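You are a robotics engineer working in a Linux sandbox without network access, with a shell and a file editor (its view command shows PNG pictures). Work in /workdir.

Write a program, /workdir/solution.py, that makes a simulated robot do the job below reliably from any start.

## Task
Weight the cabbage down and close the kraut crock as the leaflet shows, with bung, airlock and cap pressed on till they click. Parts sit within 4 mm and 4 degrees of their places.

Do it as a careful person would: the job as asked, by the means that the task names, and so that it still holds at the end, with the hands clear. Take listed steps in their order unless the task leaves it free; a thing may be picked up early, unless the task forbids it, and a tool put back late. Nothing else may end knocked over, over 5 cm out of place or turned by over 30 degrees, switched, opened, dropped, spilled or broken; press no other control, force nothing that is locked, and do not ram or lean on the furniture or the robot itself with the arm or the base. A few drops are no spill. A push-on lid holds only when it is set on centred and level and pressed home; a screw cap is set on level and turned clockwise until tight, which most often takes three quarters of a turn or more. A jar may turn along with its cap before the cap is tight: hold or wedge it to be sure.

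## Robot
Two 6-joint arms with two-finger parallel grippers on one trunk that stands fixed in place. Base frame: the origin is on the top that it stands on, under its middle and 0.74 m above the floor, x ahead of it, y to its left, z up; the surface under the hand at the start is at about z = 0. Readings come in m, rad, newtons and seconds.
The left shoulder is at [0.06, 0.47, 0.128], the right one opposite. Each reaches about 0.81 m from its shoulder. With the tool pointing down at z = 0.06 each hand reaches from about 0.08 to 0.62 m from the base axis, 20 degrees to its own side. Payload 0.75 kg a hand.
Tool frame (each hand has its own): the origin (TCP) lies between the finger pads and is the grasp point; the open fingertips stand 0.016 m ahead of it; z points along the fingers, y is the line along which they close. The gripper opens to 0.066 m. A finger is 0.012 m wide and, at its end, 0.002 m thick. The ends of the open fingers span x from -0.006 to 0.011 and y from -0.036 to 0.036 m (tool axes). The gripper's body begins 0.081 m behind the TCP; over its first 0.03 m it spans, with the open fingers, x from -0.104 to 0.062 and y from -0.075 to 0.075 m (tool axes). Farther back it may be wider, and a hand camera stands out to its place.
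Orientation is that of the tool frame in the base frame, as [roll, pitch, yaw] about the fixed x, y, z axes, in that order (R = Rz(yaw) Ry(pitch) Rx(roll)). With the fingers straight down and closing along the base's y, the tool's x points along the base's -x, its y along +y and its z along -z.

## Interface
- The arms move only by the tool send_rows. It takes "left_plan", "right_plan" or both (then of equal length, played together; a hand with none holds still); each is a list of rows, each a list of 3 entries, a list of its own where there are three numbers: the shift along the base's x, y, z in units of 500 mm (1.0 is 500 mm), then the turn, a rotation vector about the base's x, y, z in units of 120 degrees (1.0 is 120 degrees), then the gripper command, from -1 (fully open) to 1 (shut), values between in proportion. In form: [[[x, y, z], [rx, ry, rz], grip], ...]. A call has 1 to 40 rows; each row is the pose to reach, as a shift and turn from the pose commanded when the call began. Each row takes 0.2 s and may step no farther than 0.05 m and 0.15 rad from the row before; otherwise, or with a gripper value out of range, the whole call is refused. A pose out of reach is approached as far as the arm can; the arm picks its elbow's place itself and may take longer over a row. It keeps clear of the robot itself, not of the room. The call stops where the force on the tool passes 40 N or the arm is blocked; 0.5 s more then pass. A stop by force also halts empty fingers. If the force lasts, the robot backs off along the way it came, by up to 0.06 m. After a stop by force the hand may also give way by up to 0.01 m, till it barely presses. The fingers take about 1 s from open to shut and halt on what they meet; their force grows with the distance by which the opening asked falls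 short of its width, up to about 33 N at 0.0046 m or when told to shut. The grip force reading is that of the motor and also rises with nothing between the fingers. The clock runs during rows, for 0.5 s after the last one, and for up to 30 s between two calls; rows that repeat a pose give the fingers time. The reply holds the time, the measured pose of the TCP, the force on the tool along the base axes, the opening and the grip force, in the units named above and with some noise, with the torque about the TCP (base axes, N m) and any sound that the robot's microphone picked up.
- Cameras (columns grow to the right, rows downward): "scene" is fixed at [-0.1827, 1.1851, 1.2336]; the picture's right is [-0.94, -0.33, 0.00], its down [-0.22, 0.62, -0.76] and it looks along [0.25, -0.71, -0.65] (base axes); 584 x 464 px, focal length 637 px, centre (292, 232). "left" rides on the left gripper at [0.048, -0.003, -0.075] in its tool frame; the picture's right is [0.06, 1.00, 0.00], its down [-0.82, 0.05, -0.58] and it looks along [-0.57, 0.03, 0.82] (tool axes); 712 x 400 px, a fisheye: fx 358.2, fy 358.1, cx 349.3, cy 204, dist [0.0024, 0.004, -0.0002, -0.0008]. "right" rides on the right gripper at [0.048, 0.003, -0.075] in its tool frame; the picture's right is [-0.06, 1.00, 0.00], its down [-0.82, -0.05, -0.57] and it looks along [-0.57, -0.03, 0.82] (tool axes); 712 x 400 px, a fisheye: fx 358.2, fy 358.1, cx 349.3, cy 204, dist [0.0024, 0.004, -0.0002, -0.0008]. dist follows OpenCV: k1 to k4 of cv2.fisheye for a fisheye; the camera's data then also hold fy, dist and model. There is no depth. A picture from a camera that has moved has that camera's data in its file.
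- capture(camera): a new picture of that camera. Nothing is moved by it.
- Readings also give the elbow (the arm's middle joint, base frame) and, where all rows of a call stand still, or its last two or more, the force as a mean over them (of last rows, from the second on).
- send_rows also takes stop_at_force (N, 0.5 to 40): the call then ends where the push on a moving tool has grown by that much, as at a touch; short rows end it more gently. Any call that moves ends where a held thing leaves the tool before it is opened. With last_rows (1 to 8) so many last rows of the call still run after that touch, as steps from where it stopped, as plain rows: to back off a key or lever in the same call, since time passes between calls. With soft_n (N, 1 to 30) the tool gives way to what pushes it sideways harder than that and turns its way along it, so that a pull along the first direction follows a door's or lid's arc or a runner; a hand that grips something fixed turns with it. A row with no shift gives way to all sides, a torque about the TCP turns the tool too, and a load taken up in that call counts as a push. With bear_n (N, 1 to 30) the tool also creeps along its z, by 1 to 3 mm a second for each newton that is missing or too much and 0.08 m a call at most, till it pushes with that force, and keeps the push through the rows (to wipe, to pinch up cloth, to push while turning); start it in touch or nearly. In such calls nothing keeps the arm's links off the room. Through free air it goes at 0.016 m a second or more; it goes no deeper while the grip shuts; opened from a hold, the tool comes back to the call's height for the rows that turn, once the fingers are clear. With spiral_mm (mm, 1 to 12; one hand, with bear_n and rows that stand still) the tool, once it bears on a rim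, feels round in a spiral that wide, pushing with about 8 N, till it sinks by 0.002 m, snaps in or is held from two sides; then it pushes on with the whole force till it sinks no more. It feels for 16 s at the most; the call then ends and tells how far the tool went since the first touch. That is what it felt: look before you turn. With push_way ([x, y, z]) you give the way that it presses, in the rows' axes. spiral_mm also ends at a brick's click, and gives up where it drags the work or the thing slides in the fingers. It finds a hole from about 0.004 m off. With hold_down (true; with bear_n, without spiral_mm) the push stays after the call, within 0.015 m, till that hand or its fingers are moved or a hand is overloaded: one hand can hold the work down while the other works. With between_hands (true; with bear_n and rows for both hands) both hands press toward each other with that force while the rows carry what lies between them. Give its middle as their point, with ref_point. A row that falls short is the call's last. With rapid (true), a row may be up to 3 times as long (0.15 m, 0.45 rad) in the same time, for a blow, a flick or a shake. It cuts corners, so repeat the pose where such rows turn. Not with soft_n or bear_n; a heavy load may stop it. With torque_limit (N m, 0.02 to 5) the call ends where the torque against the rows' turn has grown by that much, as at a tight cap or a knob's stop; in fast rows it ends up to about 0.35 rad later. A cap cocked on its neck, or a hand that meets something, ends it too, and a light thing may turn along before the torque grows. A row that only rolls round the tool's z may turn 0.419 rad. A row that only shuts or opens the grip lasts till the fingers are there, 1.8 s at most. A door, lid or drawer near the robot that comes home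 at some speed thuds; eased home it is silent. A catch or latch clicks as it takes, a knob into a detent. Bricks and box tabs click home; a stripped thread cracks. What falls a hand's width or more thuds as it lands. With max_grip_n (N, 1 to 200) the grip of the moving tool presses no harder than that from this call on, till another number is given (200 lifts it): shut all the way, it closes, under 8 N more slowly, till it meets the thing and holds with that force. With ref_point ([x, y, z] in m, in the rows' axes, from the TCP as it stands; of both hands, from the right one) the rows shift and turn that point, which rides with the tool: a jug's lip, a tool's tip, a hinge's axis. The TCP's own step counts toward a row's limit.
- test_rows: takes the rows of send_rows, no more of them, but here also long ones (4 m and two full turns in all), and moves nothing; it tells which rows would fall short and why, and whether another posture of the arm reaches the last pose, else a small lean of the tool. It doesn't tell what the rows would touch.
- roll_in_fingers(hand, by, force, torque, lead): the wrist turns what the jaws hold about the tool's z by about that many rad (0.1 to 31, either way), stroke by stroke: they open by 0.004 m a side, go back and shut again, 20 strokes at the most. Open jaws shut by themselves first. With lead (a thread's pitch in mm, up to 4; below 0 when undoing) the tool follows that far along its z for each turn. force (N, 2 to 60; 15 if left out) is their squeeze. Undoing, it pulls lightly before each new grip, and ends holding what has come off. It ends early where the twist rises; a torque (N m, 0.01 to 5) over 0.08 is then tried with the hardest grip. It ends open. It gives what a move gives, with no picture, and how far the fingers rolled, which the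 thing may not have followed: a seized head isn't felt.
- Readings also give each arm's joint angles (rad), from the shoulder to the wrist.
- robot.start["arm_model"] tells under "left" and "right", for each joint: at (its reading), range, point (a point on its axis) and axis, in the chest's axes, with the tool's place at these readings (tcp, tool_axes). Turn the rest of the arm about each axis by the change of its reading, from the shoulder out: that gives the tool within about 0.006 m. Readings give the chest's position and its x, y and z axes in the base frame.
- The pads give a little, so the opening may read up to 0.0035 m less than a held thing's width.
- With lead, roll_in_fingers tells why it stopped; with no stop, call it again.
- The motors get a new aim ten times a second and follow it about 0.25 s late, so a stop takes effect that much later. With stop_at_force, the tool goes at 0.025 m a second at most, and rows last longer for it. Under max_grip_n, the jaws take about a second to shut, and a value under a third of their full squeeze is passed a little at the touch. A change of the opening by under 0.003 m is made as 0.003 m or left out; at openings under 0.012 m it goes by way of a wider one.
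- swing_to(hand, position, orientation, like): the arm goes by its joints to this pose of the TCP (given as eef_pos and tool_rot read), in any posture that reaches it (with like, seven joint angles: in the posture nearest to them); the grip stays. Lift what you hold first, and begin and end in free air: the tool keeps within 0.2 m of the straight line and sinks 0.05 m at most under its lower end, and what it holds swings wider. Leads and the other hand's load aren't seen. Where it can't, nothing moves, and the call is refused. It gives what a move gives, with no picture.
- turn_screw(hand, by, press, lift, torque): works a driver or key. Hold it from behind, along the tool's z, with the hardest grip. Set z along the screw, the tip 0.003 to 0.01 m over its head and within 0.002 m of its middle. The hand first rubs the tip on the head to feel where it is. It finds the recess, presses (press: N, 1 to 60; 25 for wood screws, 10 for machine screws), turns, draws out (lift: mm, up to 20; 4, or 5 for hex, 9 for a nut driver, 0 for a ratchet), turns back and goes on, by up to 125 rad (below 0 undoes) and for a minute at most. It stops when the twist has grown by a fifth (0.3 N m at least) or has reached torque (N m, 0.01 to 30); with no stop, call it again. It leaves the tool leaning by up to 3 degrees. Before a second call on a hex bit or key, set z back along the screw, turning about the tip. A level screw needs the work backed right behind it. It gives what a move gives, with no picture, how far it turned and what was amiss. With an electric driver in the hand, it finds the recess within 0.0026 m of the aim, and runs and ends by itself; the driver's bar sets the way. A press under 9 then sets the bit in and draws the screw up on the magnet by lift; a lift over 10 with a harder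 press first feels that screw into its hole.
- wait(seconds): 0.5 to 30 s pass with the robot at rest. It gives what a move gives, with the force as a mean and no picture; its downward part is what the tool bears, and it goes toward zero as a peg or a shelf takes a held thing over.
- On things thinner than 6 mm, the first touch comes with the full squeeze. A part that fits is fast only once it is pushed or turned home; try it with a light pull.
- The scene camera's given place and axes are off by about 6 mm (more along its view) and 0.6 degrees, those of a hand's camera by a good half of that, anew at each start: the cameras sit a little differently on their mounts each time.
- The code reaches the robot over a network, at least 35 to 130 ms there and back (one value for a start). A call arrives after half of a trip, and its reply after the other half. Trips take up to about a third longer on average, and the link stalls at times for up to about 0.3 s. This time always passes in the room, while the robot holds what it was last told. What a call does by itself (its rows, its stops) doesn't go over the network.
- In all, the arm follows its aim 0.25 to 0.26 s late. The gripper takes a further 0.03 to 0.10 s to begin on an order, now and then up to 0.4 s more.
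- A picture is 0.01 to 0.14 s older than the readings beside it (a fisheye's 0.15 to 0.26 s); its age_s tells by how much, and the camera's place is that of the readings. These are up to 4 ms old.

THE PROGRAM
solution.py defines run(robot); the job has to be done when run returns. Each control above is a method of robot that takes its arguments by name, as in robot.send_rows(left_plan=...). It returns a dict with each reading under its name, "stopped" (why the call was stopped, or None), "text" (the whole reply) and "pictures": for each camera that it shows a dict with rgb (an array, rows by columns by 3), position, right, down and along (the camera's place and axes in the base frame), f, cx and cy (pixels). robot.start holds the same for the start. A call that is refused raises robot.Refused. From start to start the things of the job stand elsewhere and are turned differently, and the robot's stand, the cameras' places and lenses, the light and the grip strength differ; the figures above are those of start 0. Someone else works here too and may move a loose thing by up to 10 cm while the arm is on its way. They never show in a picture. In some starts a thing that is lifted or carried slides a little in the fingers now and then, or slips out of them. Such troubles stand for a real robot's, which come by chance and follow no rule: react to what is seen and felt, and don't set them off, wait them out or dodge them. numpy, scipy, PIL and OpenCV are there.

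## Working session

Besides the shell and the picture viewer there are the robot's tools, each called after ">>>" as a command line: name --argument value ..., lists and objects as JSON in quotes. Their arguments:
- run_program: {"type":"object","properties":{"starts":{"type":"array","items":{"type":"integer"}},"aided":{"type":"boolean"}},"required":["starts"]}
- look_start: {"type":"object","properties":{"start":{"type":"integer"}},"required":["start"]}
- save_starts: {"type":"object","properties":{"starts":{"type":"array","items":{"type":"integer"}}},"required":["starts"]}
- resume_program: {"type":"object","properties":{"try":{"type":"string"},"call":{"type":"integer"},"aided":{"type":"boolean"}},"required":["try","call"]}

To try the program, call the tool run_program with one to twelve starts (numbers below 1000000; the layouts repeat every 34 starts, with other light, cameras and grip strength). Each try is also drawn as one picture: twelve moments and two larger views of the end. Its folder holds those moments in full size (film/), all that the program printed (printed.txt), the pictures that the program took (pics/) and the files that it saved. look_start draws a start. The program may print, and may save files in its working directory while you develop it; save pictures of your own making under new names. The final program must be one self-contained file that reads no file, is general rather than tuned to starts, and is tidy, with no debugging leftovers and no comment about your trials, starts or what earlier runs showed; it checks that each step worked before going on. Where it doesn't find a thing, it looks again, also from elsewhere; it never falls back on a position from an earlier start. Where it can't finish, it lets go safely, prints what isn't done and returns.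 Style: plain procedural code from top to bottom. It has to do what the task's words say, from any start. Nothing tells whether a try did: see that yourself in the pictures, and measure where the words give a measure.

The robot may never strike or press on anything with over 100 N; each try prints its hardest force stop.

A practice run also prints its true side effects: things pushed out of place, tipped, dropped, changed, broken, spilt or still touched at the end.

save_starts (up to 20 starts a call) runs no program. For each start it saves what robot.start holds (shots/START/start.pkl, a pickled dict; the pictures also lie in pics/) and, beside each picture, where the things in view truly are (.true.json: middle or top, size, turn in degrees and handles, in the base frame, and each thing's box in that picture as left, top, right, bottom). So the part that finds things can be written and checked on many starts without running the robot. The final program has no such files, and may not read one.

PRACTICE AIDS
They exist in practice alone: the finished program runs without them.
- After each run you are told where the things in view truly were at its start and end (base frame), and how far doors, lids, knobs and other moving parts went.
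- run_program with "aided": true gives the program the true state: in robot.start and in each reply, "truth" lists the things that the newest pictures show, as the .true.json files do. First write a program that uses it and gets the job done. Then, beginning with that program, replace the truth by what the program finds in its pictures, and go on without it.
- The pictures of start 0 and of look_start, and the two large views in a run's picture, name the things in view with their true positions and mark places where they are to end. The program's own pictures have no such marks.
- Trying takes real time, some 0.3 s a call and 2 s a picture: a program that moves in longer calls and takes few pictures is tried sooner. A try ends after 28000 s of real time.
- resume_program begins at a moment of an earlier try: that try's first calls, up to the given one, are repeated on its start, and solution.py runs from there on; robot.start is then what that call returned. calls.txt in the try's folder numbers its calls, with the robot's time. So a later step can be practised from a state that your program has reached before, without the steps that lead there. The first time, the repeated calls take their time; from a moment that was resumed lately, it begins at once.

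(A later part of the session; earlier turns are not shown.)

```bash
cd /workdir; ls; ls /tmp/bash_jobs.1000/b5a971c2166b; cat /tmp/bash_jobs.1000/b5a971c2166b/rc; wc -l /tmp/fk/*.txt; grep -hv "\[\] \[\]$" /tmp/fk/a.txt /tmp/fk/b.txt | cut -c1-300
```

```text
exp
old
pics
runs
shots
solution.py
src
start0
tools
view
pid
rc
stderr
stdout
waiter
0
  70 /tmp/fk/a.txt
  70 /tmp/fk/b.txt
 140 total
124 ok 52s [] ['weight 1:glide<pick<attempt[-5, 5, 8, 607]', 'weight 1:glide<pick<attempt[-10, 2, 3, 620]']
128 ok 65s ["weight 2: the left arm can't go straight there."] []
130 FAIL 13s ['weight 2: no way to grip the weight 2 is free.', 'weight 2: no way to grip the weight 2 is free.', 'weight 2: no way to grip the weight 2 is free.', "Stopped: the weight 2 can't be placed. Not done: weight 2, gasket, lid, bung, airlock, float, cap."] []
134 ok 67s ['cap: the right arm finds no free way.'] []
137 ok 93s ['float: the right arm finds no free way.', 'float: the right arm finds no free way.'] ['float:sweep<travel<approach<attempt[-11, 19, 36, 782]']
154 ok 66s ['airlock: the right arm finds no free way.', 'airlock: the right arm finds no free way.', 'airlock: the right arm finds no free way.', 'airlock: the right arm finds no free way.'] ['airlock:sweep<travel<approach<attempt[-4, 5, 42, 679]']
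162 ok 43s ["weight 2: the left arm can't go straight there."] []
192 ok 70s [] ['weight 1:glide<pick<attempt[-5, 2, 3, 593]']
198 ok 58s ['cap: the left arm finds no free way.'] []
205 ok 175s ['airlock: the right arm finds no free way.', 'airlock: the right arm finds no free way.'] []
213 ok 39s ['weight 2: the left arm finds no free way.'] []
239 ok 65s ['weight 2: the left arm finds no free way.', 'weight 2: the left arm finds no free way.', 'weight 2: the left arm finds no free way.'] []
```

```bash
cd /workdir; wc -l src/*.py
```

```text
  192 src/10_geometry.py
  109 src/20_things.py
  183 src/30_hand.py
  236 src/35_vision.py
  236 src/40_motion.py
   80 src/45_cameras.py
  259 src/50_find.py
   71 src/60_grips.py
  164 src/70_handling.py
  315 src/80_job.py
 1845 total
```

```bash
cd /workdir; cat src/10_geometry.py src/20_things.py
```

```text
from functools import cache
from types import SimpleNamespace

import cv2
import numpy as np
from scipy.linalg import block_diag
from scipy.spatial import ConvexHull
from scipy.spatial.transform import Rotation

HANDS = ("left", "right")
X, Y, Z = np.eye(3)
DEG = np.pi / 180
inv = np.linalg.inv
norm = np.linalg.norm


# ---------------------------------------------------------------- rigid motions

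def turn(axis, angle=1.0):
    """Rotation matrices for the rotation vectors axis * angle."""
    vectors = np.asarray(axis, float) * np.asarray(angle, float)[..., None]
    return Rotation.from_rotvec(vectors.reshape(-1, 3)).as_matrix().reshape(vectors.shape + (3,))


def frame(rotation=np.eye(3), origin=(0, 0, 0)):
    rotation, origin = np.asarray(rotation), np.asarray(origin)
    pose = np.zeros(np.broadcast_shapes(rotation.shape[:-2], origin.shape[:-1]) + (4, 4))
    pose[..., :3, :3], pose[..., :3, 3], pose[..., 3, 3] = rotation, origin, 1
    return pose


def moved(pose, points):
    return points @ np.swapaxes(pose[..., :3, :3], -1, -2) + pose[..., None, :3, 3]


def shifted(pose, shift):
    return frame(origin=shift) @ pose


def nudged(pose, step):
    """The pose shifted by step[:3] and turned about its own origin by step[3:]."""
    return frame(turn(step[3:]) @ pose[:3, :3], pose[:3, 3] + step[:3])


def step_to(start, goal):
    spin = Rotation.from_matrix(goal[:3, :3] @ start[:3, :3].T).as_rotvec()
    return np.r_[goal[:3, 3] - start[:3, 3], spin]


def twist(axes, point):
    """Turns a step in these axes, about this point, into one about the base frame's origin."""
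    return np.block([[axes, np.cross(point, axes.T).T], [np.zeros((3, 3)), axes]])


def unit(vectors):
    return vectors / (norm(vectors, axis=-1, keepdims=True) + 1e-12)


def angle_between(a, b):
    return np.arccos(np.clip(np.sum(unit(a) * unit(b), axis=-1), -1, 1))


def spread(metres, degrees):
    """Covariance of a pose step from standard deviations of its shift and its turn."""
    return np.diag(np.r_[np.ones(3) * metres, np.ones(3) * degrees * DEG] ** 2)


# ---------------------------------------------------------------- arm kinematics

SHOULDER = {"left": frame(origin=(0.06, 0.47, 0.128)), "right": frame(origin=(0.06, -0.47, 0.128))}
UPPER_ARM, FOREARM, HAND_LENGTH = np.array([0.05955, 0, 0.3]), 0.3, 0.1997
# The wrist stays bent one way, well away from its straight posture.
JOINT_LOW = np.array([-1.9, -1.2, 0.28, -2.6, 0.40, -2.9])
JOINT_HIGH = np.array([1.9, 1.15, 2.85, 2.6, 2.10, 2.9])


def chain(base, joints):
    """Tool pose, joint axes and points on these axes, for one or many sets of joint angles."""
    q = np.moveaxis(np.asarray(joints), -1, 0)
    waist = base[:3, :3] @ turn(Z, q[0])
    forearm = waist @ turn(Y, q[1] + q[2])
    rolled = forearm @ turn(Z, q[3])
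    tool = rolled @ turn(Y, q[4]) @ turn(Z, q[5])
    elbow = base[:3, 3] + waist @ turn(Y, q[1]) @ UPPER_ARM
    wrist = elbow + FOREARM * forearm[..., 2]
    shoulder = np.broadcast_to(base[:3, 3], elbow.shape)
    axes = [waist[..., 2], waist[..., 1], waist[..., 1], forearm[..., 2], rolled[..., 1], tool[..., 2]]
    points = [shoulder, shoulder, elbow, wrist, wrist, wrist]
    return frame(tool, wrist + HAND_LENGTH * tool[..., 2]), np.stack(axes, -2), np.stack(points, -2)


def solve_chain(base, pose):
    """Joint angles for tool poses; a pose out of reach gives a straight elbow."""
    pose = inv(base) @ pose
    wrist = pose[..., :3, 3] - HAND_LENGTH * pose[..., :3, 2]
    waist = np.arctan2(wrist[..., 1], wrist[..., 0])
    reach, upper = norm(wrist, axis=-1), norm(UPPER_ARM)
    bend = np.arccos(np.clip((reach ** 2 - upper ** 2 - FOREARM ** 2) / (2 * upper * FOREARM), -1, 1))
    offset = np.arctan2(UPPER_ARM[0], UPPER_ARM[2])
    shoulder = (np.arccos(wrist[..., 2] / reach) - offset
                - np.arctan2(FOREARM * np.sin(bend), upper + FOREARM * np.cos(bend)))
    rest = turn(Y, -shoulder - bend - offset) @ turn(Z, -waist) @ pose[..., :3, :3]
    return np.stack([waist, shoulder, bend + offset, np.arctan2(rest[..., 1, 2], rest[..., 0, 2]),
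                     np.arccos(np.clip(rest[..., 2, 2], -1, 1)),
                     np.arctan2(rest[..., 2, 1], -rest[..., 2, 0])], -1)


def joint_room(joints):
    """Angle left to the nearest joint limit; negative beyond it."""
    room = np.minimum(joints - JOINT_LOW, JOINT_HIGH - joints)
    return np.minimum(room.min(-1), joints[..., 2] - JOINT_LOW[2] - 0.12)


# ---------------------------------------------------------------- solids

def tube(inner, outer, low, high):
    return np.array([inner, outer, low, high])


def hull(points):
    """A convex solid as the planes that bound it."""
    return np.unique(ConvexHull(points).equations.round(6), axis=0)


def corners(xs, ys, zs):
    return np.array([(x, y, z) for x in xs for y in ys for z in zs])


def distance_to(solid, points):
    """Signed distance of points from a tube or a hull."""
    if solid.ndim == 2:
        return (points @ solid[:, :3].T + solid[:, 3]).max(-1)
    inner, outer, low, high = solid
    radius = np.hypot(points[..., 0], points[..., 1])
    across = np.maximum(radius - outer, inner - radius) if inner else radius - outer
    along = np.maximum(low - points[..., 2], points[..., 2] - high)
    return np.minimum(np.maximum(across, along), 0) + np.hypot(np.maximum(across, 0), np.maximum(along, 0))


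def hides(solid, points, eye, margin):
    """Which sight lines from the points to the eye pass through the solid, grown by margin."""
    rays = eye - points + 1e-12
    if solid.ndim == 2:
        rate = rays @ solid[:, :3].T
        meet = (margin - points @ solid[:, :3].T - solid[:, 3]) / rate
        enter, leave = np.where(rate < 0, meet, 0).max(1), np.where(rate > 0, meet, 1).min(1)
        return np.maximum(enter, 0) < np.minimum(leave, 1)
    inner, outer, low, high = solid
    a = np.sum(rays[:, :2] ** 2, 1)
    nearest = -np.sum(rays[:, :2] * points[:, :2], 1) / a
    miss = np.sum(points[:, :2] ** 2, 1) - a * nearest ** 2
    half, bore = (np.sqrt(np.maximum(max(r, 0) ** 2 - miss, 0) / a)
                  for r in (outer + margin, inner and inner - margin))
    ends = (np.array([[low - margin], [high + margin]]) - points[:, 2]) / rays[:, 2]
    enter = np.maximum(np.maximum(ends.min(0), nearest - half), 0)
    leave = np.minimum(np.minimum(ends.max(0), nearest + half), 1)
    return (enter < leave) & ((enter < nearest - bore) | (leave > nearest + bore))


# ---------------------------------------------------------------- edges: rows of point and tangent

def arc(radius, height, count, centre=(0, 0), start=0, end=2 * np.pi):
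    a = start + (end - start) * (np.arange(count) + 0.5) / count
    return np.stack([centre[0] + radius * np.cos(a), centre[1] + radius * np.sin(a), 0 * a + height,
                     -np.sin(a), np.cos(a), 0 * a], 1)


def line(start, end, count):
    start, end = np.array(start, float), np.array(end, float)
    points = start + (end - start) * (np.arange(count)[:, None] + 0.5) / count
    return np.hstack([points, np.tile(unit(end - start), (count, 1))])


def outline(points, count):
    return np.vstack([line(a, b, count) for a, b in zip(points, np.roll(points, -1, axis=0))])


def flanks(radius, low, high, eye):
    """The two straight edges of an upright cylinder's silhouette."""
    facing = np.arctan2(eye[1], eye[0])
    half = np.arccos(min(radius / np.hypot(eye[0], eye[1]), 1))
    count = int(np.clip((high - low) / 0.0025, 3, 14))
    sides = [radius * np.array([np.cos(a), np.sin(a), 0]) for a in (facing - half, facing + half)]
    return np.vstack([line(side + low * Z, side + high * Z, count) for side in sides])


def horizon(radius, height, eye):
    """The silhouette of a ball."""
    way = eye - height * Z
    ring = arc(radius * np.sqrt(max(1 - radius ** 2 / (way @ way), 0)), radius ** 2 / norm(way), int(14 + 800 * radius))
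    rotation = turn(unit(np.cross(Z, way)), angle_between(Z, way))
    return np.hstack([ring[:, :3] @ rotation.T + height * Z, ring[:, 3:] @ rotation.T])


# ---------------------------------------------------------------- what the things look like

def shape(solids, rings=(), cylinders=(), edges=(), balls=(), size=0):
    """Solids give occlusion and clearance; rings, edges and the silhouettes of cylinders and balls show in a picture."""
    edges = np.vstack([np.zeros((0, 6)), *(arc(radius, height, int(14 + 800 * radius)) for radius, height in rings), *edges])
    return SimpleNamespace(solids=solids, edges=edges, cylinders=cylinders, balls=balls, skin=edges[::3, :3],
                           extent=norm(edges[:, :3], axis=1).max(initial=size), squash=np.eye(3))


def squashed(form, way, share):
    """The shape pressed to a share of its width along this way."""
    return SimpleNamespace(**{**vars(form), "squash": np.eye(3) - (1 - share) * np.outer(way, way)})


def box(half_x, half_y, low, high):
    return hull(corners((-half_x, half_x), (-half_y, half_y), (low, high)))


def box_edges(half_x, half_y, low, high):
    top = corners((-half_x, half_x), (-half_y, half_y), (high,))[[0, 1, 3, 2]]
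    bottom = top - (high - low) * Z
    return [outline(top, 12), outline(bottom, 12)] + [line(a, b, int(200 * (high - low)) + 1) for a, b in zip(bottom, top)]


def leaflet_shape():
    board = np.array([(-0.21, -0.0965, 0.002), (0.21, -0.0965, 0.002), (0.21, 0.038, 0.265), (-0.21, 0.038, 0.265)])
    return shape([hull(np.vstack([board, board + 0.01 * Y]))], edges=[outline(board, 30)])


def follower_shape():
    holes = [arc(0.0023, 0.007, 6, radius * turn(Z, k * 2 * np.pi / count)[:2, 0])
             for count, radius in ((12, 0.044), (6, 0.025)) for k in range(count)]
    return shape([tube(0, 0.058, 0, 0.007), tube(0, 0.0078, 0, 0.043)],
                 [(0.0573, 0.0072), (0.058, 0.0006), (0.006, 0.043)], [(0.0078, 0.010, 0.039)], holes)


def weight_shape():
    edges = [outline([(-0.0172, 0.0279, 0.0327), (0.0172, 0.0279, 0.0327),
                      (0.0172, 0.039, 0.0327), (-0.0172, 0.039, 0.0327)], 6)]
    for z in (0.0014, 0.0179):
        edges += [arc(0.0573, z, 36, start=0.045, end=np.pi - 0.045), arc(0.0109, z, 8, start=0.24, end=np.pi - 0.24)]
        edges += [line((side * 0.0109, 0.0026, z), (side * 0.0572, 0.0026, z), 10) for side in (1, -1)]
    rim = 0.0573 * turn(Z, np.linspace(0.045, np.pi - 0.045, 19))[..., 0]
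    return shape([hull(np.vstack([rim, rim + 0.0179 * Z])), hull(corners((-0.0172, 0.0172), (0.0279, 0.039), (0, 0.0327)))],
                 edges=edges)


def fingers_shape(width):
    edges = []
    for side in (1, -1):
        near, far, back, outer, outer_back = (
            (x, side * (width / 2 + y), z) for x, y, z in ((0.0095, 0, 0.0161), (-0.0016, 0, 0.0163), (-0.016, 0.0034, -0.03),
                                                           (0.0108, 0.0053, 0.0056), (0.0162, 0.0154, -0.02)))
        edges += [line(near, far, 8)[1:-1], line(far, back, 16)[1:], line(outer, outer_back, 16)[1:]]
    return shape([], edges=edges)


SHAPES = {
    "crock": shape([tube(0, 0.0702, 0.003, 0.0667), tube(0.0625, 0.0702, 0.003, 0.1218),
                    tube(0.0625, 0.078, 0.1158, 0.1218), tube(0.075, 0.078, 0.1158, 0.1315)],
                   [(0.078, 0.131), (0.075, 0.1317), (0.0625, 0.1218), (0.0625, 0.0667), (0.0779, 0.1158)]
                   + [(0.0702, z) for z in (0.0215, 0.025, 0.0953, 0.0988)], [(0.0702, 0.01, 0.11)]),
    "follower": follower_shape(),
    "weight": weight_shape(),
    "gasket": shape([tube(0.0632, 0.0725, 0, 0.0038)], [(r, z) for r in (0.0632, 0.0725) for z in (0, 0.0038)]),
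    "lid": shape([tube(0.0121, 0.0718, 0.0063, 0.0126), tube(0.0121, 0.0205, 0.002, 0.0365)],
                 [(0.072, 0.0126), (0.0718, 0.0063), (0.0206, 0.036), (0.0141, 0.0365), (0.0121, 0.0073)],
                 [(0.0205, 0.017, 0.033)]),
    "bung": shape([tube(0.0067, 0.0159, 0.014, 0.0278), tube(0.0067, 0.0117, 0, 0.0278)],
                  [(0.0159, 0.0278), (0.0159, 0.014), (0.0067, 0.0278), (0.0104, 0)],
                  [(0.0159, 0.015, 0.027), (0.0117, 0.004, 0.012)]),
    "airlock": shape([tube(0, 0.0175, 0.027, 0.082), tube(0, 0.0046, 0.002, 0.082)],
                     [(0.0175, 0.082), (0.0177, 0.027), (0.0035, 0), (0.0175, 0.0512), (0.0175, 0.0531)],
                     [(0.0175, 0.03, 0.08), (0.0046, 0.006, 0.024)]),
    "float": shape([tube(0, 0.0109, 0, 0.0328)], [(0.0105, 0.0327), (0.0109, 0)], [(0.0109, 0.002, 0.03)]),
    "cap": shape([tube(0, 0.0209, 0, 0.012)], [(0.021, 0.012), (0.0209, 0)], [(0.0209, 0.002, 0.01)]),
    "block": shape([box(0.06, 0.03, 0, 0.03)], edges=box_edges(0.06, 0.03, 0, 0.03)),
    "rest": shape([box(0.08, 0.0435, 0, 0.005), box(0.08, 0.039, 0, 0.0158)], edges=box_edges(0.08, 0.0435, 0, 0.005)[:2]
                  + [line((-0.078, y, 0.0158), (0.078, y, 0.0158), 14) for y in (-0.038, -0.032, 0.032, 0.038)]),
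    "salt box": shape([box(0.065, 0.055, 0, 0.11), box(0.069, 0.059, 0.102, 0.11)],
                      edges=box_edges(0.065, 0.055, 0, 0.102)[1:] + box_edges(0.069, 0.059, 0.102, 0.11)[:2]),
    "tamper": shape([tube(0, 0.04, 0, 0.08), tube(0, 0.0155, 0, 0.25), tube(0, 0.02, 0.215, 0.25)], [(0.04, 0.002)],
                    [(0.04, 0.005, 0.04), (0.04, 0.04, 0.065), (0.0158, 0.1, 0.15), (0.0158, 0.15, 0.205)],
                    balls=[(0.022, 0.231)], size=0.253),
    "cabbage": shape([hull(0.07 * Z + (0.079, 0.079, 0.07) * Rotation.create_group("I").apply(unit(X + 0.3 * Y + 0.1 * Z)))],
                     balls=[(0.0725, 0.068)], size=0.14),
    "leaflet": leaflet_shape(),
    "trunk": shape([tube(0, 0.05, 0, 0.12), hull(np.vstack([corners((-0.03, 0.03), (-0.03, 0.03), (0.1,)),
                                                            corners((-0.2, -0.1), (-0.03, 0.03), (0.6,))]))], [(0.2, 0.6)]),
    "arm base": shape([tube(0, 0.115, 0, 0.025), tube(0, 0.09, 0, 0.15)], [(0.09, 0.15)]),
}

CROCK_HEIGHT = 0.135
# Parts that are open at their foot, with the radius of their wall.
CUPS = {"float": 0.0098, "cap": 0.0197}
# Parts whose outline is much the same when turned over, with the height of their body's middle.
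MIDDLES = {"float": 0.0164, "cap": 0.006, "airlock": 0.0545}

# Where a part is pinched: its width there, the points in its frame (best first), and how far up the pads these may lie.
HOLDS = {"follower": (0.0156, [(0, 0, 0.030)], (0.012,)),
         "weight": (0.012, [(0, 0.0335, 0.027)], (0.006, 0.004)),
         "gasket": (0.0093, [(0, 0.0678, 0.0035)], (0.0055, 0.0025, 0.0018, 0.001)),
         "lid": (0.041, [(0, 0, 0.027)], (0.010, 0.006)),
         "bung": (0.032, [(0, 0, 0.022), (0, 0, 0.018)], (0.006, 0.004)),
         "airlock": (0.035, [(0, 0, z) for z in (0.055, 0.046, 0.038, 0.064, 0.073)], (0.011, 0.007)),
         "float": (0.022, [(0, 0, 0.028)], (0.005,)),
         "cap": (0.042, [(0, 0, 0.008)], (0.005, 0.003))}
```

```bash
cd /workdir; cat src/40_motion.py src/60_grips.py
```

```text
# ---------------------------------------------------------------- clearance

def room_around(points, radii=0, skip=()):
    """Distance of balls from the table, from its surroundings and from every thing that is not in a hand."""
    room = np.minimum(points - (-0.2, -0.69, 0), (0.74, 0.72, 1) - points).min(-1)
    for thing in world.things.values():
        if not thing.site.holder and not any(thing is skipped for skipped in skip):
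            pose = pose_of(thing)
            local = (points - pose[:3, 3]) @ pose[:3, :3]
            near = np.sum(local ** 2, -1) < (thing.shape.extent + 0.09) ** 2
            for solid in thing.shape.solids:
                room[near] = np.minimum(room[near], distance_to(solid, local[near]))
    return room - radii


def finger_points(width):
    return np.vstack([finger_corners(width, 1), finger_corners(width, -1)])


def arm_room(hand, postures, skip=()):
    """Room around the arm and the palm: from things, and from its own upper arm and base."""
    centres, radii = arm_balls(hand, postures)
    palm, upper_arm = centres[..., :len(PALM), :], centres[..., None, len(PALM):len(PALM) + 6, :]
    own = np.minimum(norm(palm[..., None, :] - upper_arm, axis=-1).min(-1) - 0.04,
                     distance_to(tube(0, 0.113, -0.13, 0.045), palm - SHOULDER[hand][:3, 3])) - PALM[:, 3]
    outer = np.r_[:len(PALM), len(PALM) + 3:len(radii)]
    return np.minimum(room_around(centres[..., outer, :], radii[outer], skip).min(-1), own.min(-1))


def load_points(hand):
    load = world.arms[hand].load
    return moved(own_pose(load.site), load.shape.skin) if load else np.zeros((1, 3))


def room_between_arms(hand, postures, other_posture):
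    def balls(side, posture):
        centres, radii = arm_balls(side, posture)
        ends = np.vstack([corners((0,), (-0.03, 0.03), (0, -0.04)), load_points(side)[::4]])
        return (np.concatenate([centres, moved(tool_at(side, posture), ends)], -2),
                np.r_[radii, 0.02, 0.032, 0.02, 0.032, [0.01] * (len(ends) - 4)])

    (mine, radii), (theirs, their_radii) = balls(hand, postures), balls(other(hand), other_posture)
    return (norm(mine[..., None, :] - theirs, axis=-1) - radii[:, None] - their_radii).min((-1, -2))


def rooms(hand, postures, avoid=()):
    """Per posture, the room around the arm, the fingers and the load, from the other arm, and over things not yet found."""
    tools = tool_at(hand, postures)
    fingers, load = moved(tools, finger_points(world.arms[hand].width)), moved(tools, load_points(hand))
    palm = moved(tools, PALM[:, :3])
    between = np.min([room_between_arms(hand, postures, posture) for posture in avoid or [joints(other(hand))]], 0)
    heights = np.concatenate([fingers[..., 2], load[..., 2], palm[..., 2] - PALM[:, 3]], -1)
    return np.stack([arm_room(hand, postures), room_around(fingers).min(-1), room_around(load).min(-1),
                     between - 0.02, heights.min(-1) - world.headroom], -1)


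# ---------------------------------------------------------------- moving

# Per joint: the sag per metre of lever, the lag that friction causes and its growth with the sag, and the give per newton metre.
SAG = np.array([0, 0.038, 0.028, 0.075, 0.032, 0])
PLAY = np.array([0.0024, 0, 0.0041, 0.0019, 0.0028, 0.0024])
DRAG = np.array([0, 0.7, 0.33, 0.19, 0, 0])
GIVE = np.array([0, 0.0022, 0.0022, 0.01, 0.006, 0])
REST = np.array([0, -0.45, 1.5, 0, 1.9, 0])


class Trouble(Exception):
    """A step that did not work out."""


def lever(hand, read, along):
    """How far a point on the tool's axis rises with each joint."""
    tool_pose, axes, points = chain(SHOULDER[hand], read)
    return np.cross(axes, tool_pose[:3, 3] + along * tool_pose[:3, 2] - points)[:, 2]


def send(hand, aims):
    """Play joint aims, one to a row, with rows in between where the step is too long."""
    arm, aims = world.arms[hand], list(aims)
    while aims:
        aim, rows = arm.aim, []
        start = last = chain(SHOULDER[hand], aim)[0]
        while aims and len(rows) < 40 and (not rows or norm(rows[-1][1]) < 1.3):
            pose = chain(SHOULDER[hand], aims[0])[0]
            stride, step = step_to(last, pose), step_to(start, pose)
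            if norm(stride[:3]) > 0.048 or norm(stride[3:]) > 0.145:
                aims.insert(0, (aim + aims[0]) / 2)
            else:
                aim, last = aims.pop(0), pose
                rows.append([(step[:3] / 0.5).tolist(), (step[3:] / (120 * DEG)).tolist(), 1 - 2 * arm.opening / OPEN])
        reply = world.robot.send_rows(**{hand + "_plan": rows})
        arm.aim = aim
        take_readings(reply)
        if reply["stopped"] or "out of reach" in reply["text"]:
            resume(hand)
            raise Trouble(f"the {hand} arm was stopped: {reply['stopped'] or 'out of reach'}")


def resume(hand):
    """Command the arm to where it stands, so that its aim is known again."""
    arm = world.arms[hand]
    arm.aim, arm.lead, arm.bias = arm.read, np.zeros(6), np.zeros(6)
    aim = arm.read + SAG * lever(hand, arm.read, -0.1)
    pose = chain(SHOULDER[hand], aim)[0]
    take_readings(world.robot.swing_to(hand=hand, position=pose[:3, 3].tolist(),
                                       orientation=Rotation.from_matrix(pose[:3, :3]).as_euler("xyz").tolist()))
    arm.aim = aim


def follow(hand, postures, push=None):
    """Move through true postures, aiming beyond them by what sag, friction and a downward push take."""
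    arm, aims, start = world.arms[hand], [], joints(hand)
    error, lead, last = start - arm.read, arm.lead, start
    for posture in postures:
        sag = SAG * lever(hand, posture - error, -0.1)
        play = PLAY + DRAG * np.abs(sag)
        lead = lead + (np.sign(posture - last) * play - lead) * np.minimum(np.abs(posture - last) / 0.002, 1)
        aims.append(posture - error + sag + lead + arm.bias - (push or 0) * GIVE * lever(hand, posture - error, 0.01))
        last = posture
    send(hand, aims + aims[-1:])
    if push is None:
        # A joint that moved lags by its friction; what else is off goes into the bias.
        lag = arm.aim - arm.read - sag - arm.bias
        held = np.abs(joints(hand) - start) < 0.003
        lead = np.where(held, np.clip(lag, -play, play), lead)
        arm.bias = np.clip(arm.bias + 0.15 * (lag - lead), -0.015, 0.015)
    arm.lead = lead


def eased(count):
    share = np.arange(1, count + 1)[:, None] / count
    return share ** 2 * (3 - 2 * share)


def row_count(steps, pace):
    return int(1.5 * max(norm(steps[..., :3], axis=-1).max() / pace, norm(steps[..., 3:], axis=-1).max() / 0.125)) + 1


def glide(hand, goal, pace=0.012, push=None):
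    """Move the tool in a straight line; pace is in metres a row."""
    start = tool(hand)
    step = step_to(start, goal)
    postures = joints_for(hand, np.array([nudged(start, part) for part in step * eased(row_count(step, pace))]))
    if joint_room(postures).min() < min(joint_room(joints(hand)), 0) - 0.1:
        raise Trouble(f"the {hand} arm can't go straight there")
    follow(hand, postures, push)


def settle(hand, goal, tolerance=0.001):
    """Bring the tool to rest at the goal."""
    for _ in range(5):
        miss = step_to(tool(hand), goal)
        if norm(miss[:3] * (1, 1, 0.5)) < tolerance and norm(miss[3:]) < 12 * tolerance:
            break
        glide(hand, goal)


def leg_is_free(hand, start, end, tight_ends=(0, -1)):
    """A joint move is free if it keeps a good distance, or near a tight end at least that end's."""
    count = int(np.abs((end - start) * (0.6, 0.6, 0.5, 0.25, 0.25, 0.12)).sum() / 0.012) + 3
    postures = np.linspace(start, end, count)
    room, tips = rooms(hand, postures), tool_at(hand, postures)[:, :3, 3]
    needed = [room[k] - 0.003 + 0.15 * norm(tips - tips[k], axis=1)[:, None] for k in tight_ends]
    return bool(np.all(room > np.minimum(np.min(needed, 0), 0.025)))


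def exits(hand, posture):
    """Postures one free leg away: upward, back along the fingers, or with the arm drawn in."""
    pose = tool_at(hand, posture)
    inward = unit((base(hand)[:3, 3] - pose[:3, 3]) * (1, 1, 0))
    shifts = [up * Z + back * inward for up in (0.04, 0.1, 0.17, 0.25) for back in (0, 0.06, 0.13, -0.06)]
    shifts += [up * Z - back * pose[:3, 2] for up in (0, 0.03) for back in (0.02, 0.05)] + [0.02 * Z]
    found = [joints_for(hand, shifted(pose, shift)) for shift in shifts]
    found += [posture + (0, -a, b, 0, 0, 0) for a in (0.2, 0.45, 0.7) for b in (-0.3, 0, 0.3)]
    return [q for q in found if joint_room(q) > -0.05 and leg_is_free(hand, posture, q, tight_ends=(0,))]


def route(hand, goal):
    """Corners of a free joint path to the goal, grown from both ends toward the open; None if there is none."""
    head, tail, room = [joints(hand)], [goal], rooms(hand, goal[None])[0]
    note('        goal room', hand, room * 1e3) if room[:4].min() < 0.008 else None
    if room[:3].min() < world.margin - 0.008 or room[3] < 0.005:
        return None
    if leg_is_free(hand, head[0], goal):
        return head + tail
    for _ in range(3):
        firsts, lasts = [head[-1]] + exits(hand, head[-1]), [tail[0]] + exits(hand, tail[0])
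        for a, b in sorted(((a, b) for a in firsts for b in lasts),
                           key=lambda pair: norm(np.diff([head[-1], *pair, tail[0]], axis=0)[:, :3], axis=1).sum()):
            if leg_is_free(hand, a, b):
                path = head + [a, b] + tail
                return [q for k, q in enumerate(path) if k == 0 or norm(q - path[k - 1]) > 1e-6]
        head.append(firsts[np.minimum(rooms(hand, np.array(firsts)), 0.15).sum(1).argmax()])
        tail.insert(0, lasts[np.minimum(rooms(hand, np.array(lasts)), 0.15).sum(1).argmax()])
    return None


def sweep(hand, path):
    """Move along a joint path, easing in and out at each corner."""
    postures = []
    for start, end in zip(path, path[1:]):
        poses = tool_at(hand, np.linspace(start, end, 9))
        steps = np.array([step_to(a, b) for a, b in zip(poses, poses[1:])]) * 8
        postures += list(start + (end - start) * eased(row_count(steps, 0.025 if world.arms[hand].load else 0.038)))
    follow(hand, postures + postures[-1:])


def is_at_rest(hand):
    return np.abs(joints(hand) - REST).max() < 0.1


def travel(hand, goal):
    """Move to a posture; if need be, the other arm makes way."""
    path = route(hand, goal)
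    if not path and not is_at_rest(other(hand)):
        retreat = route(other(hand), REST)
        if retreat:
            sweep(other(hand), retreat)
            path = route(hand, goal)
    if not path:
        raise Trouble(f"the {hand} arm finds no free way")
    sweep(hand, path)


def rest(hand):
    if not is_at_rest(hand):
        travel(hand, REST)


def grip(hand, opening):
    """Set the fingers' opening and give them time to get there."""
    arm = world.arms[hand]
    arm.opening = opening
    send(hand, [arm.aim] * 4)


# ---------------------------------------------------------------- choosing how to hold a part

SPINS = frame(turn(Z, np.arange(24) * 15 * DEG))
APPROACH, GAP = 0.05, 0.005


def grips_of(thing):
    """Tool poses in the thing's frame that pinch it, and a cost for each."""
    width, points, depths = HOLDS[thing.kind]
    options = [(point, depth, flip, lean) for point in points for depth in depths
               for flip in ((0, np.pi) if point[1] else (0,)) for lean in np.arange(-180, 180, 7.5) * DEG]
    grips = np.array([frame(turn(Z, flip) @ turn(Y, np.pi + lean), point) @ frame(origin=(-0.0035, 0, depth - FINGER[0, 0]))
                      for point, depth, flip, lean in options])
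    costs = np.array([0.004 / depth + 80 * norm(np.subtract(point, points[0])) for point, depth, _, _ in options])
    fingers, palm = moved(grips, finger_points(width + GAP)), moved(grips, PALM[:, :3])
    free = np.all([(distance_to(solid, fingers).min(1) > 0.001) & (distance_to(solid, palm) > PALM[:, 3] + 0.004).all(1)
                   for solid in thing.shape.solids], 0)
    return grips[free], costs[free]


def finger_room(poses, thing, gap):
    return room_around(moved(poses, finger_points(HOLDS[thing.kind][0] + 2 * gap)), skip=[thing]).min(-1)


def strain(hand, poses, ways_out, thing, gap):
    """A cost for holding the thing with the tool at these poses, come to along ways_out; infinite if it can't be."""
    costs = np.zeros(poses.shape[:-2])
    for share in (0, 1, 0.4, 0.15):
        there = frame(poses[..., :3, :3], poses[..., :3, 3] + share * ways_out)
        postures = joints_for(hand, there)
        costs += 0.03 / np.maximum(joint_room(postures), 1e-9) + 0.11 / (postures[..., 2] - 0.19)
        costs += np.exp(-4 * np.sum((postures[..., None, :] - world.arms[hand].mishaps) ** 2, -1)).sum(-1) / 2
        left = costs < 50
        costs[left] += (0.0004 / np.maximum(finger_room(there[left], thing, 0.0005) - 0.0005, 1e-9)
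                        + 0.0004 / np.maximum(finger_room(there[left], thing, gap) - 0.0008, 0.0002)
                        + 0.004 / np.maximum(arm_room(hand, postures[left], skip=[thing]) - world.margin, 1e-9))
    return np.where(costs < 50, costs + 2 * (1 + poses[..., 2, 2]), np.inf)


def ways_to_pick(hand, thing, grips):
    """For each grip the best turn of the thing about its own axis, as the tool's pose, and its cost."""
    spins = SPINS[:1] if thing.kind == "weight" else SPINS
    poses = pose_of(thing) @ spins[:, None] @ grips
    costs = strain(hand, poses, -APPROACH * poses[..., :3, 2], thing, GAP) + 8 * np.abs(poses[..., 2, 1])
    usable = np.isfinite(costs)
    open_fingers = moved(poses[usable], finger_points(OPEN) - APPROACH * Z)
    costs[usable] += np.where(room_around(open_fingers).min(-1) > 0.002, 0, np.inf)
    return poses[costs.argmin(0), np.arange(len(grips))], costs.min(0)


def plans_for(hand, thing, goals):
    """For each goal pose the best way to bring the thing there with this hand."""
    grips, costs = grips_of(thing)
    picks, pick_costs = ways_to_pick(hand, thing, grips)
    usable = np.isfinite(pick_costs)
    if not usable.any():
        return [SimpleNamespace(cost=np.inf) for _ in goals]
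    grips, picks, costs = grips[usable], picks[usable], (costs + pick_costs)[usable]
    costs = costs + strain(hand, goals[:, None] @ grips, hover_height(thing, goals[0]) * Z, thing, GAP / 2)
    return [SimpleNamespace(hand=hand, pick=picks[k], grip=inv(pose_of(thing)) @ picks[k], place=goal @ grips[k], cost=row[k],
                            goal=goal @ grips[k] @ inv(picks[k]) @ pose_of(thing))
            for goal, row, k in zip(goals, costs, costs.argmin(1))]


def hover_height(thing, goal):
    """How far over its goal the thing is clear of everything beside it."""
    skin = moved(goal, thing.shape.skin)
    lifts = np.arange(0.012, 0.1, 0.002)
    return next((lift for lift in lifts if room_around(skin + lift * Z, skip=[thing]).min() > 0.011), lifts[-1])
```

```bash
cd /workdir; cat src/70_handling.py
```

```text
# ---------------------------------------------------------------- picking and placing

# How a part sits in the fingers, in the tool's axes: as it was gripped, or after sliding.
FIRM = spread((0.0007, 0.0004, 0.0007), (1, 1, 1.5))
SLID = spread((0.003, 0.0005, 0.004), (2.5, 8, 4))
PAD_GIVE = 0.002


def site_in_hand(hand, pose, prior):
    pivot = inv(twist(np.eye(3), pose[:3, 3])) @ twist(np.eye(3), 0.01 * Z)
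    return site(pose, pivot @ prior @ pivot.T, hand)


def is_holding(hand):
    arm = world.arms[hand]
    width = HOLDS[arm.load.kind][0]
    if arm.squeeze < 5:
        grip(hand, 0)
    return arm.squeeze > 5 and 0.45 * width < arm.width < width + 0.005


def check_hold(hand):
    if not is_holding(hand):
        raise Trouble(f"the {world.arms[hand].load.name} is not in the fingers")


def gauge(hand, pictures):
    """Measure how the load sits in the fingers and tell whether it was seen; it has slid only if that fits clearly better."""
    arm = world.arms[hand]
    thing, held, merits = arm.load, own_pose(arm.load.site), []
    if thing.kind == "bung":
        thing.shape = squashed(SHAPES["bung"], held[1, :3], min((arm.width + PAD_GIVE) / HOLDS["bung"][0], 1))
    sites = site_in_hand(hand, held, FIRM), site_in_hand(hand, held, SLID)
    for thing.site in sites:
        merits.append(rehearse(thing, pictures)[0].mean())
    thing.site = sites[int(merits[1] > merits[0] + 0.05)]
    seen = [accept(sight(picture, thing)) for picture in pictures]
    calibrate()
    note('    gauge', [p.hand for p in pictures], np.array(merits) * 100, step_to(held, own_pose(thing.site)) * 1e3)
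    compare(world.robot, thing.name)
    return any(seen)


def approach(plan):
    world.arms[plan.hand].opening = OPEN
    travel(plan.hand, joints_for(plan.hand, plan.pick @ frame(origin=-APPROACH * Z)))


def pick(plan, thing):
    """From the approach pose, make sure of the thing, pinch it and lift it."""
    hand, arm = plan.hand, world.arms[plan.hand]
    for backs in ((0.025,), (0.01, 0)):
        if thing.name not in observe(hand, thing):
            miss(thing)
        goal = pose_of(thing) @ plan.grip
        way = goal @ frame(origin=-np.linspace(0, 0.02, 5)[:, None] * Z)
        gap = max((GAP, 0.0035, 0.002, 0.001), key=lambda gap: min(finger_room(way, thing, gap).min(), 0.002) + 0.5 * gap)
        arm.opening = HOLDS[thing.kind][0] + 2 * gap
        for back in backs:
            glide(hand, goal @ frame(origin=-back * Z))
    settle(hand, goal)
    # The closing fingers bring the part to their middle.
    held = inv(tool(hand)) @ pose_of(thing)
    lift = hover_height(thing, pose_of(thing))
    thing.site, arm.load = site_in_hand(hand, shifted(held, -(held @ plan.grip)[1, 3] * Y), FIRM), thing
    grip(hand, 0)
    note('gripped', thing.name, arm.width, arm.squeeze, step_to(goal, tool(hand)) * 1e3)
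    check_hold(hand)
    glide(hand, shifted(tool(hand), max(lift, 0.03) * Z))
    check_hold(hand)


def climb(hand):
    """Take the load up over the crock's height before it goes across."""
    pose = tool(hand)
    up = max(CROCK_HEIGHT + 0.02 - moved(pose, load_points(hand))[:, 2].min(), 0) * Z
    inward = unit((base(hand)[:3, 3] - pose[:3, 3]) * (1, 1, 0))
    postures = joints_for(hand, shifted(pose, up + np.array([0, 0.04, -0.04, 0.08])[:, None] * inward))
    go_to_any(hand, postures[joint_room(postures) > 0])
    check_hold(hand)


def align(thing, goal, lift):
    """The tool pose that brings the held thing to this height over the goal."""
    return shifted(goal, lift * Z) @ inv(own_pose(thing.site))


def goal_costs(hand, goals):
    thing = world.arms[hand].load
    return strain(hand, align(thing, goals, 0), hover_height(thing, goals[0]) * Z, thing, GAP / 2)


def best_goal(hand, goals):
    """Of these goal poses, the one that the load gets to best as it is held."""
    costs = goal_costs(hand, goals)
    if not np.isfinite(costs.min()):
        raise Trouble(f"the {world.arms[hand].load.name} can't be set down as it is held")
    return goals[costs.argmin()]


def lower(hand, goal, press=False):
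    """Lower the load in short steps till it is there or held up, or press it on till it clicks; gives the height left."""
    arm, push, clicks = world.arms[hand], 0, world.clicks
    height = step_to(goal, pose_of(arm.load))[2]
    while height > (-0.009 if press else -0.002) and push < (55 if press else 20) and world.clicks == clicks:
        aim = height - 0.0025 if press else max(height - 0.004, 0)
        follow(hand, [joints_for(hand, align(arm.load, goal, aim))] * 2, push or None)
        before, (*aside, height) = height, step_to(goal, pose_of(arm.load))[:3]
        note('      lower', push, step_to(goal, pose_of(arm.load)) * 1e3, arm.force, arm.width, world.clicks - clicks)
        check_hold(hand)
        if push and norm(aside) > 0.003:
            break
        if before - height > 0.001:
            push = max(push - 2, 0)
        elif (height < 0.003 and not press) or (push and arm.force[2] > (33 if press and height < 0.006 else 10)):
            break
        else:
            push += 3
    return height


def let_go(hand, lift):
    """Stop pressing, open the fingers as far as there is room, and draw them off upward."""
    arm = world.arms[hand]
    thing = arm.load
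    resite(thing, pose_of(thing), spread(0.002, 2))
    arm.load, thing.shape = None, SHAPES[thing.kind]
    glide(hand, tool(hand), push=0)
    grip(hand, min(max(HOLDS[thing.kind][0], arm.width) + 1.6 * GAP, OPEN))
    note('      opened', arm.opening, arm.width, arm.squeeze)
    if arm.width < arm.opening - 0.004:
        grip(hand, max(arm.width - 0.001, 0))
    glide(hand, shifted(tool(hand), max(lift, 0.03) * Z))
    grip(hand, OPEN)


def set_down(hand, goal):
    """Put the load on the table."""
    thing = world.arms[hand].load
    travel(hand, joints_for(hand, align(thing, goal, 0.03)))
    check_hold(hand)
    gauge(hand, [look(hand)])
    settle(hand, align(thing, goal, 0.008), 0.002)
    lower(hand, goal)
    let_go(hand, 0.04)


def lose(thing):
    """Forget where a thing is, but for a hint; till it is found the arms stay over its height. A crock takes its parts along."""
    spot, riders = pose_of(thing)[:3, 3], []
    world.headroom = max(world.headroom, 0.085)
    if thing.kind == "crock":
        riders, world.studied = [world.things.pop(name) for name in world.placed], False
        world.headroom = max(CROCK_HEIGHT, *(moved(pose_of(part), part.shape.skin)[:, 2].max() for part in [thing, *riders]))
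    riders = [(part, shifted(pose_of(part), -spot)) for part in riders]
    world.lost[thing.name] = SimpleNamespace(hint=spot * (1, 1, 0), riders=riders)
    del world.things[thing.name]


def miss(thing):
    lose(thing)
    raise Trouble(f"the {thing.name} is not where it was")
```

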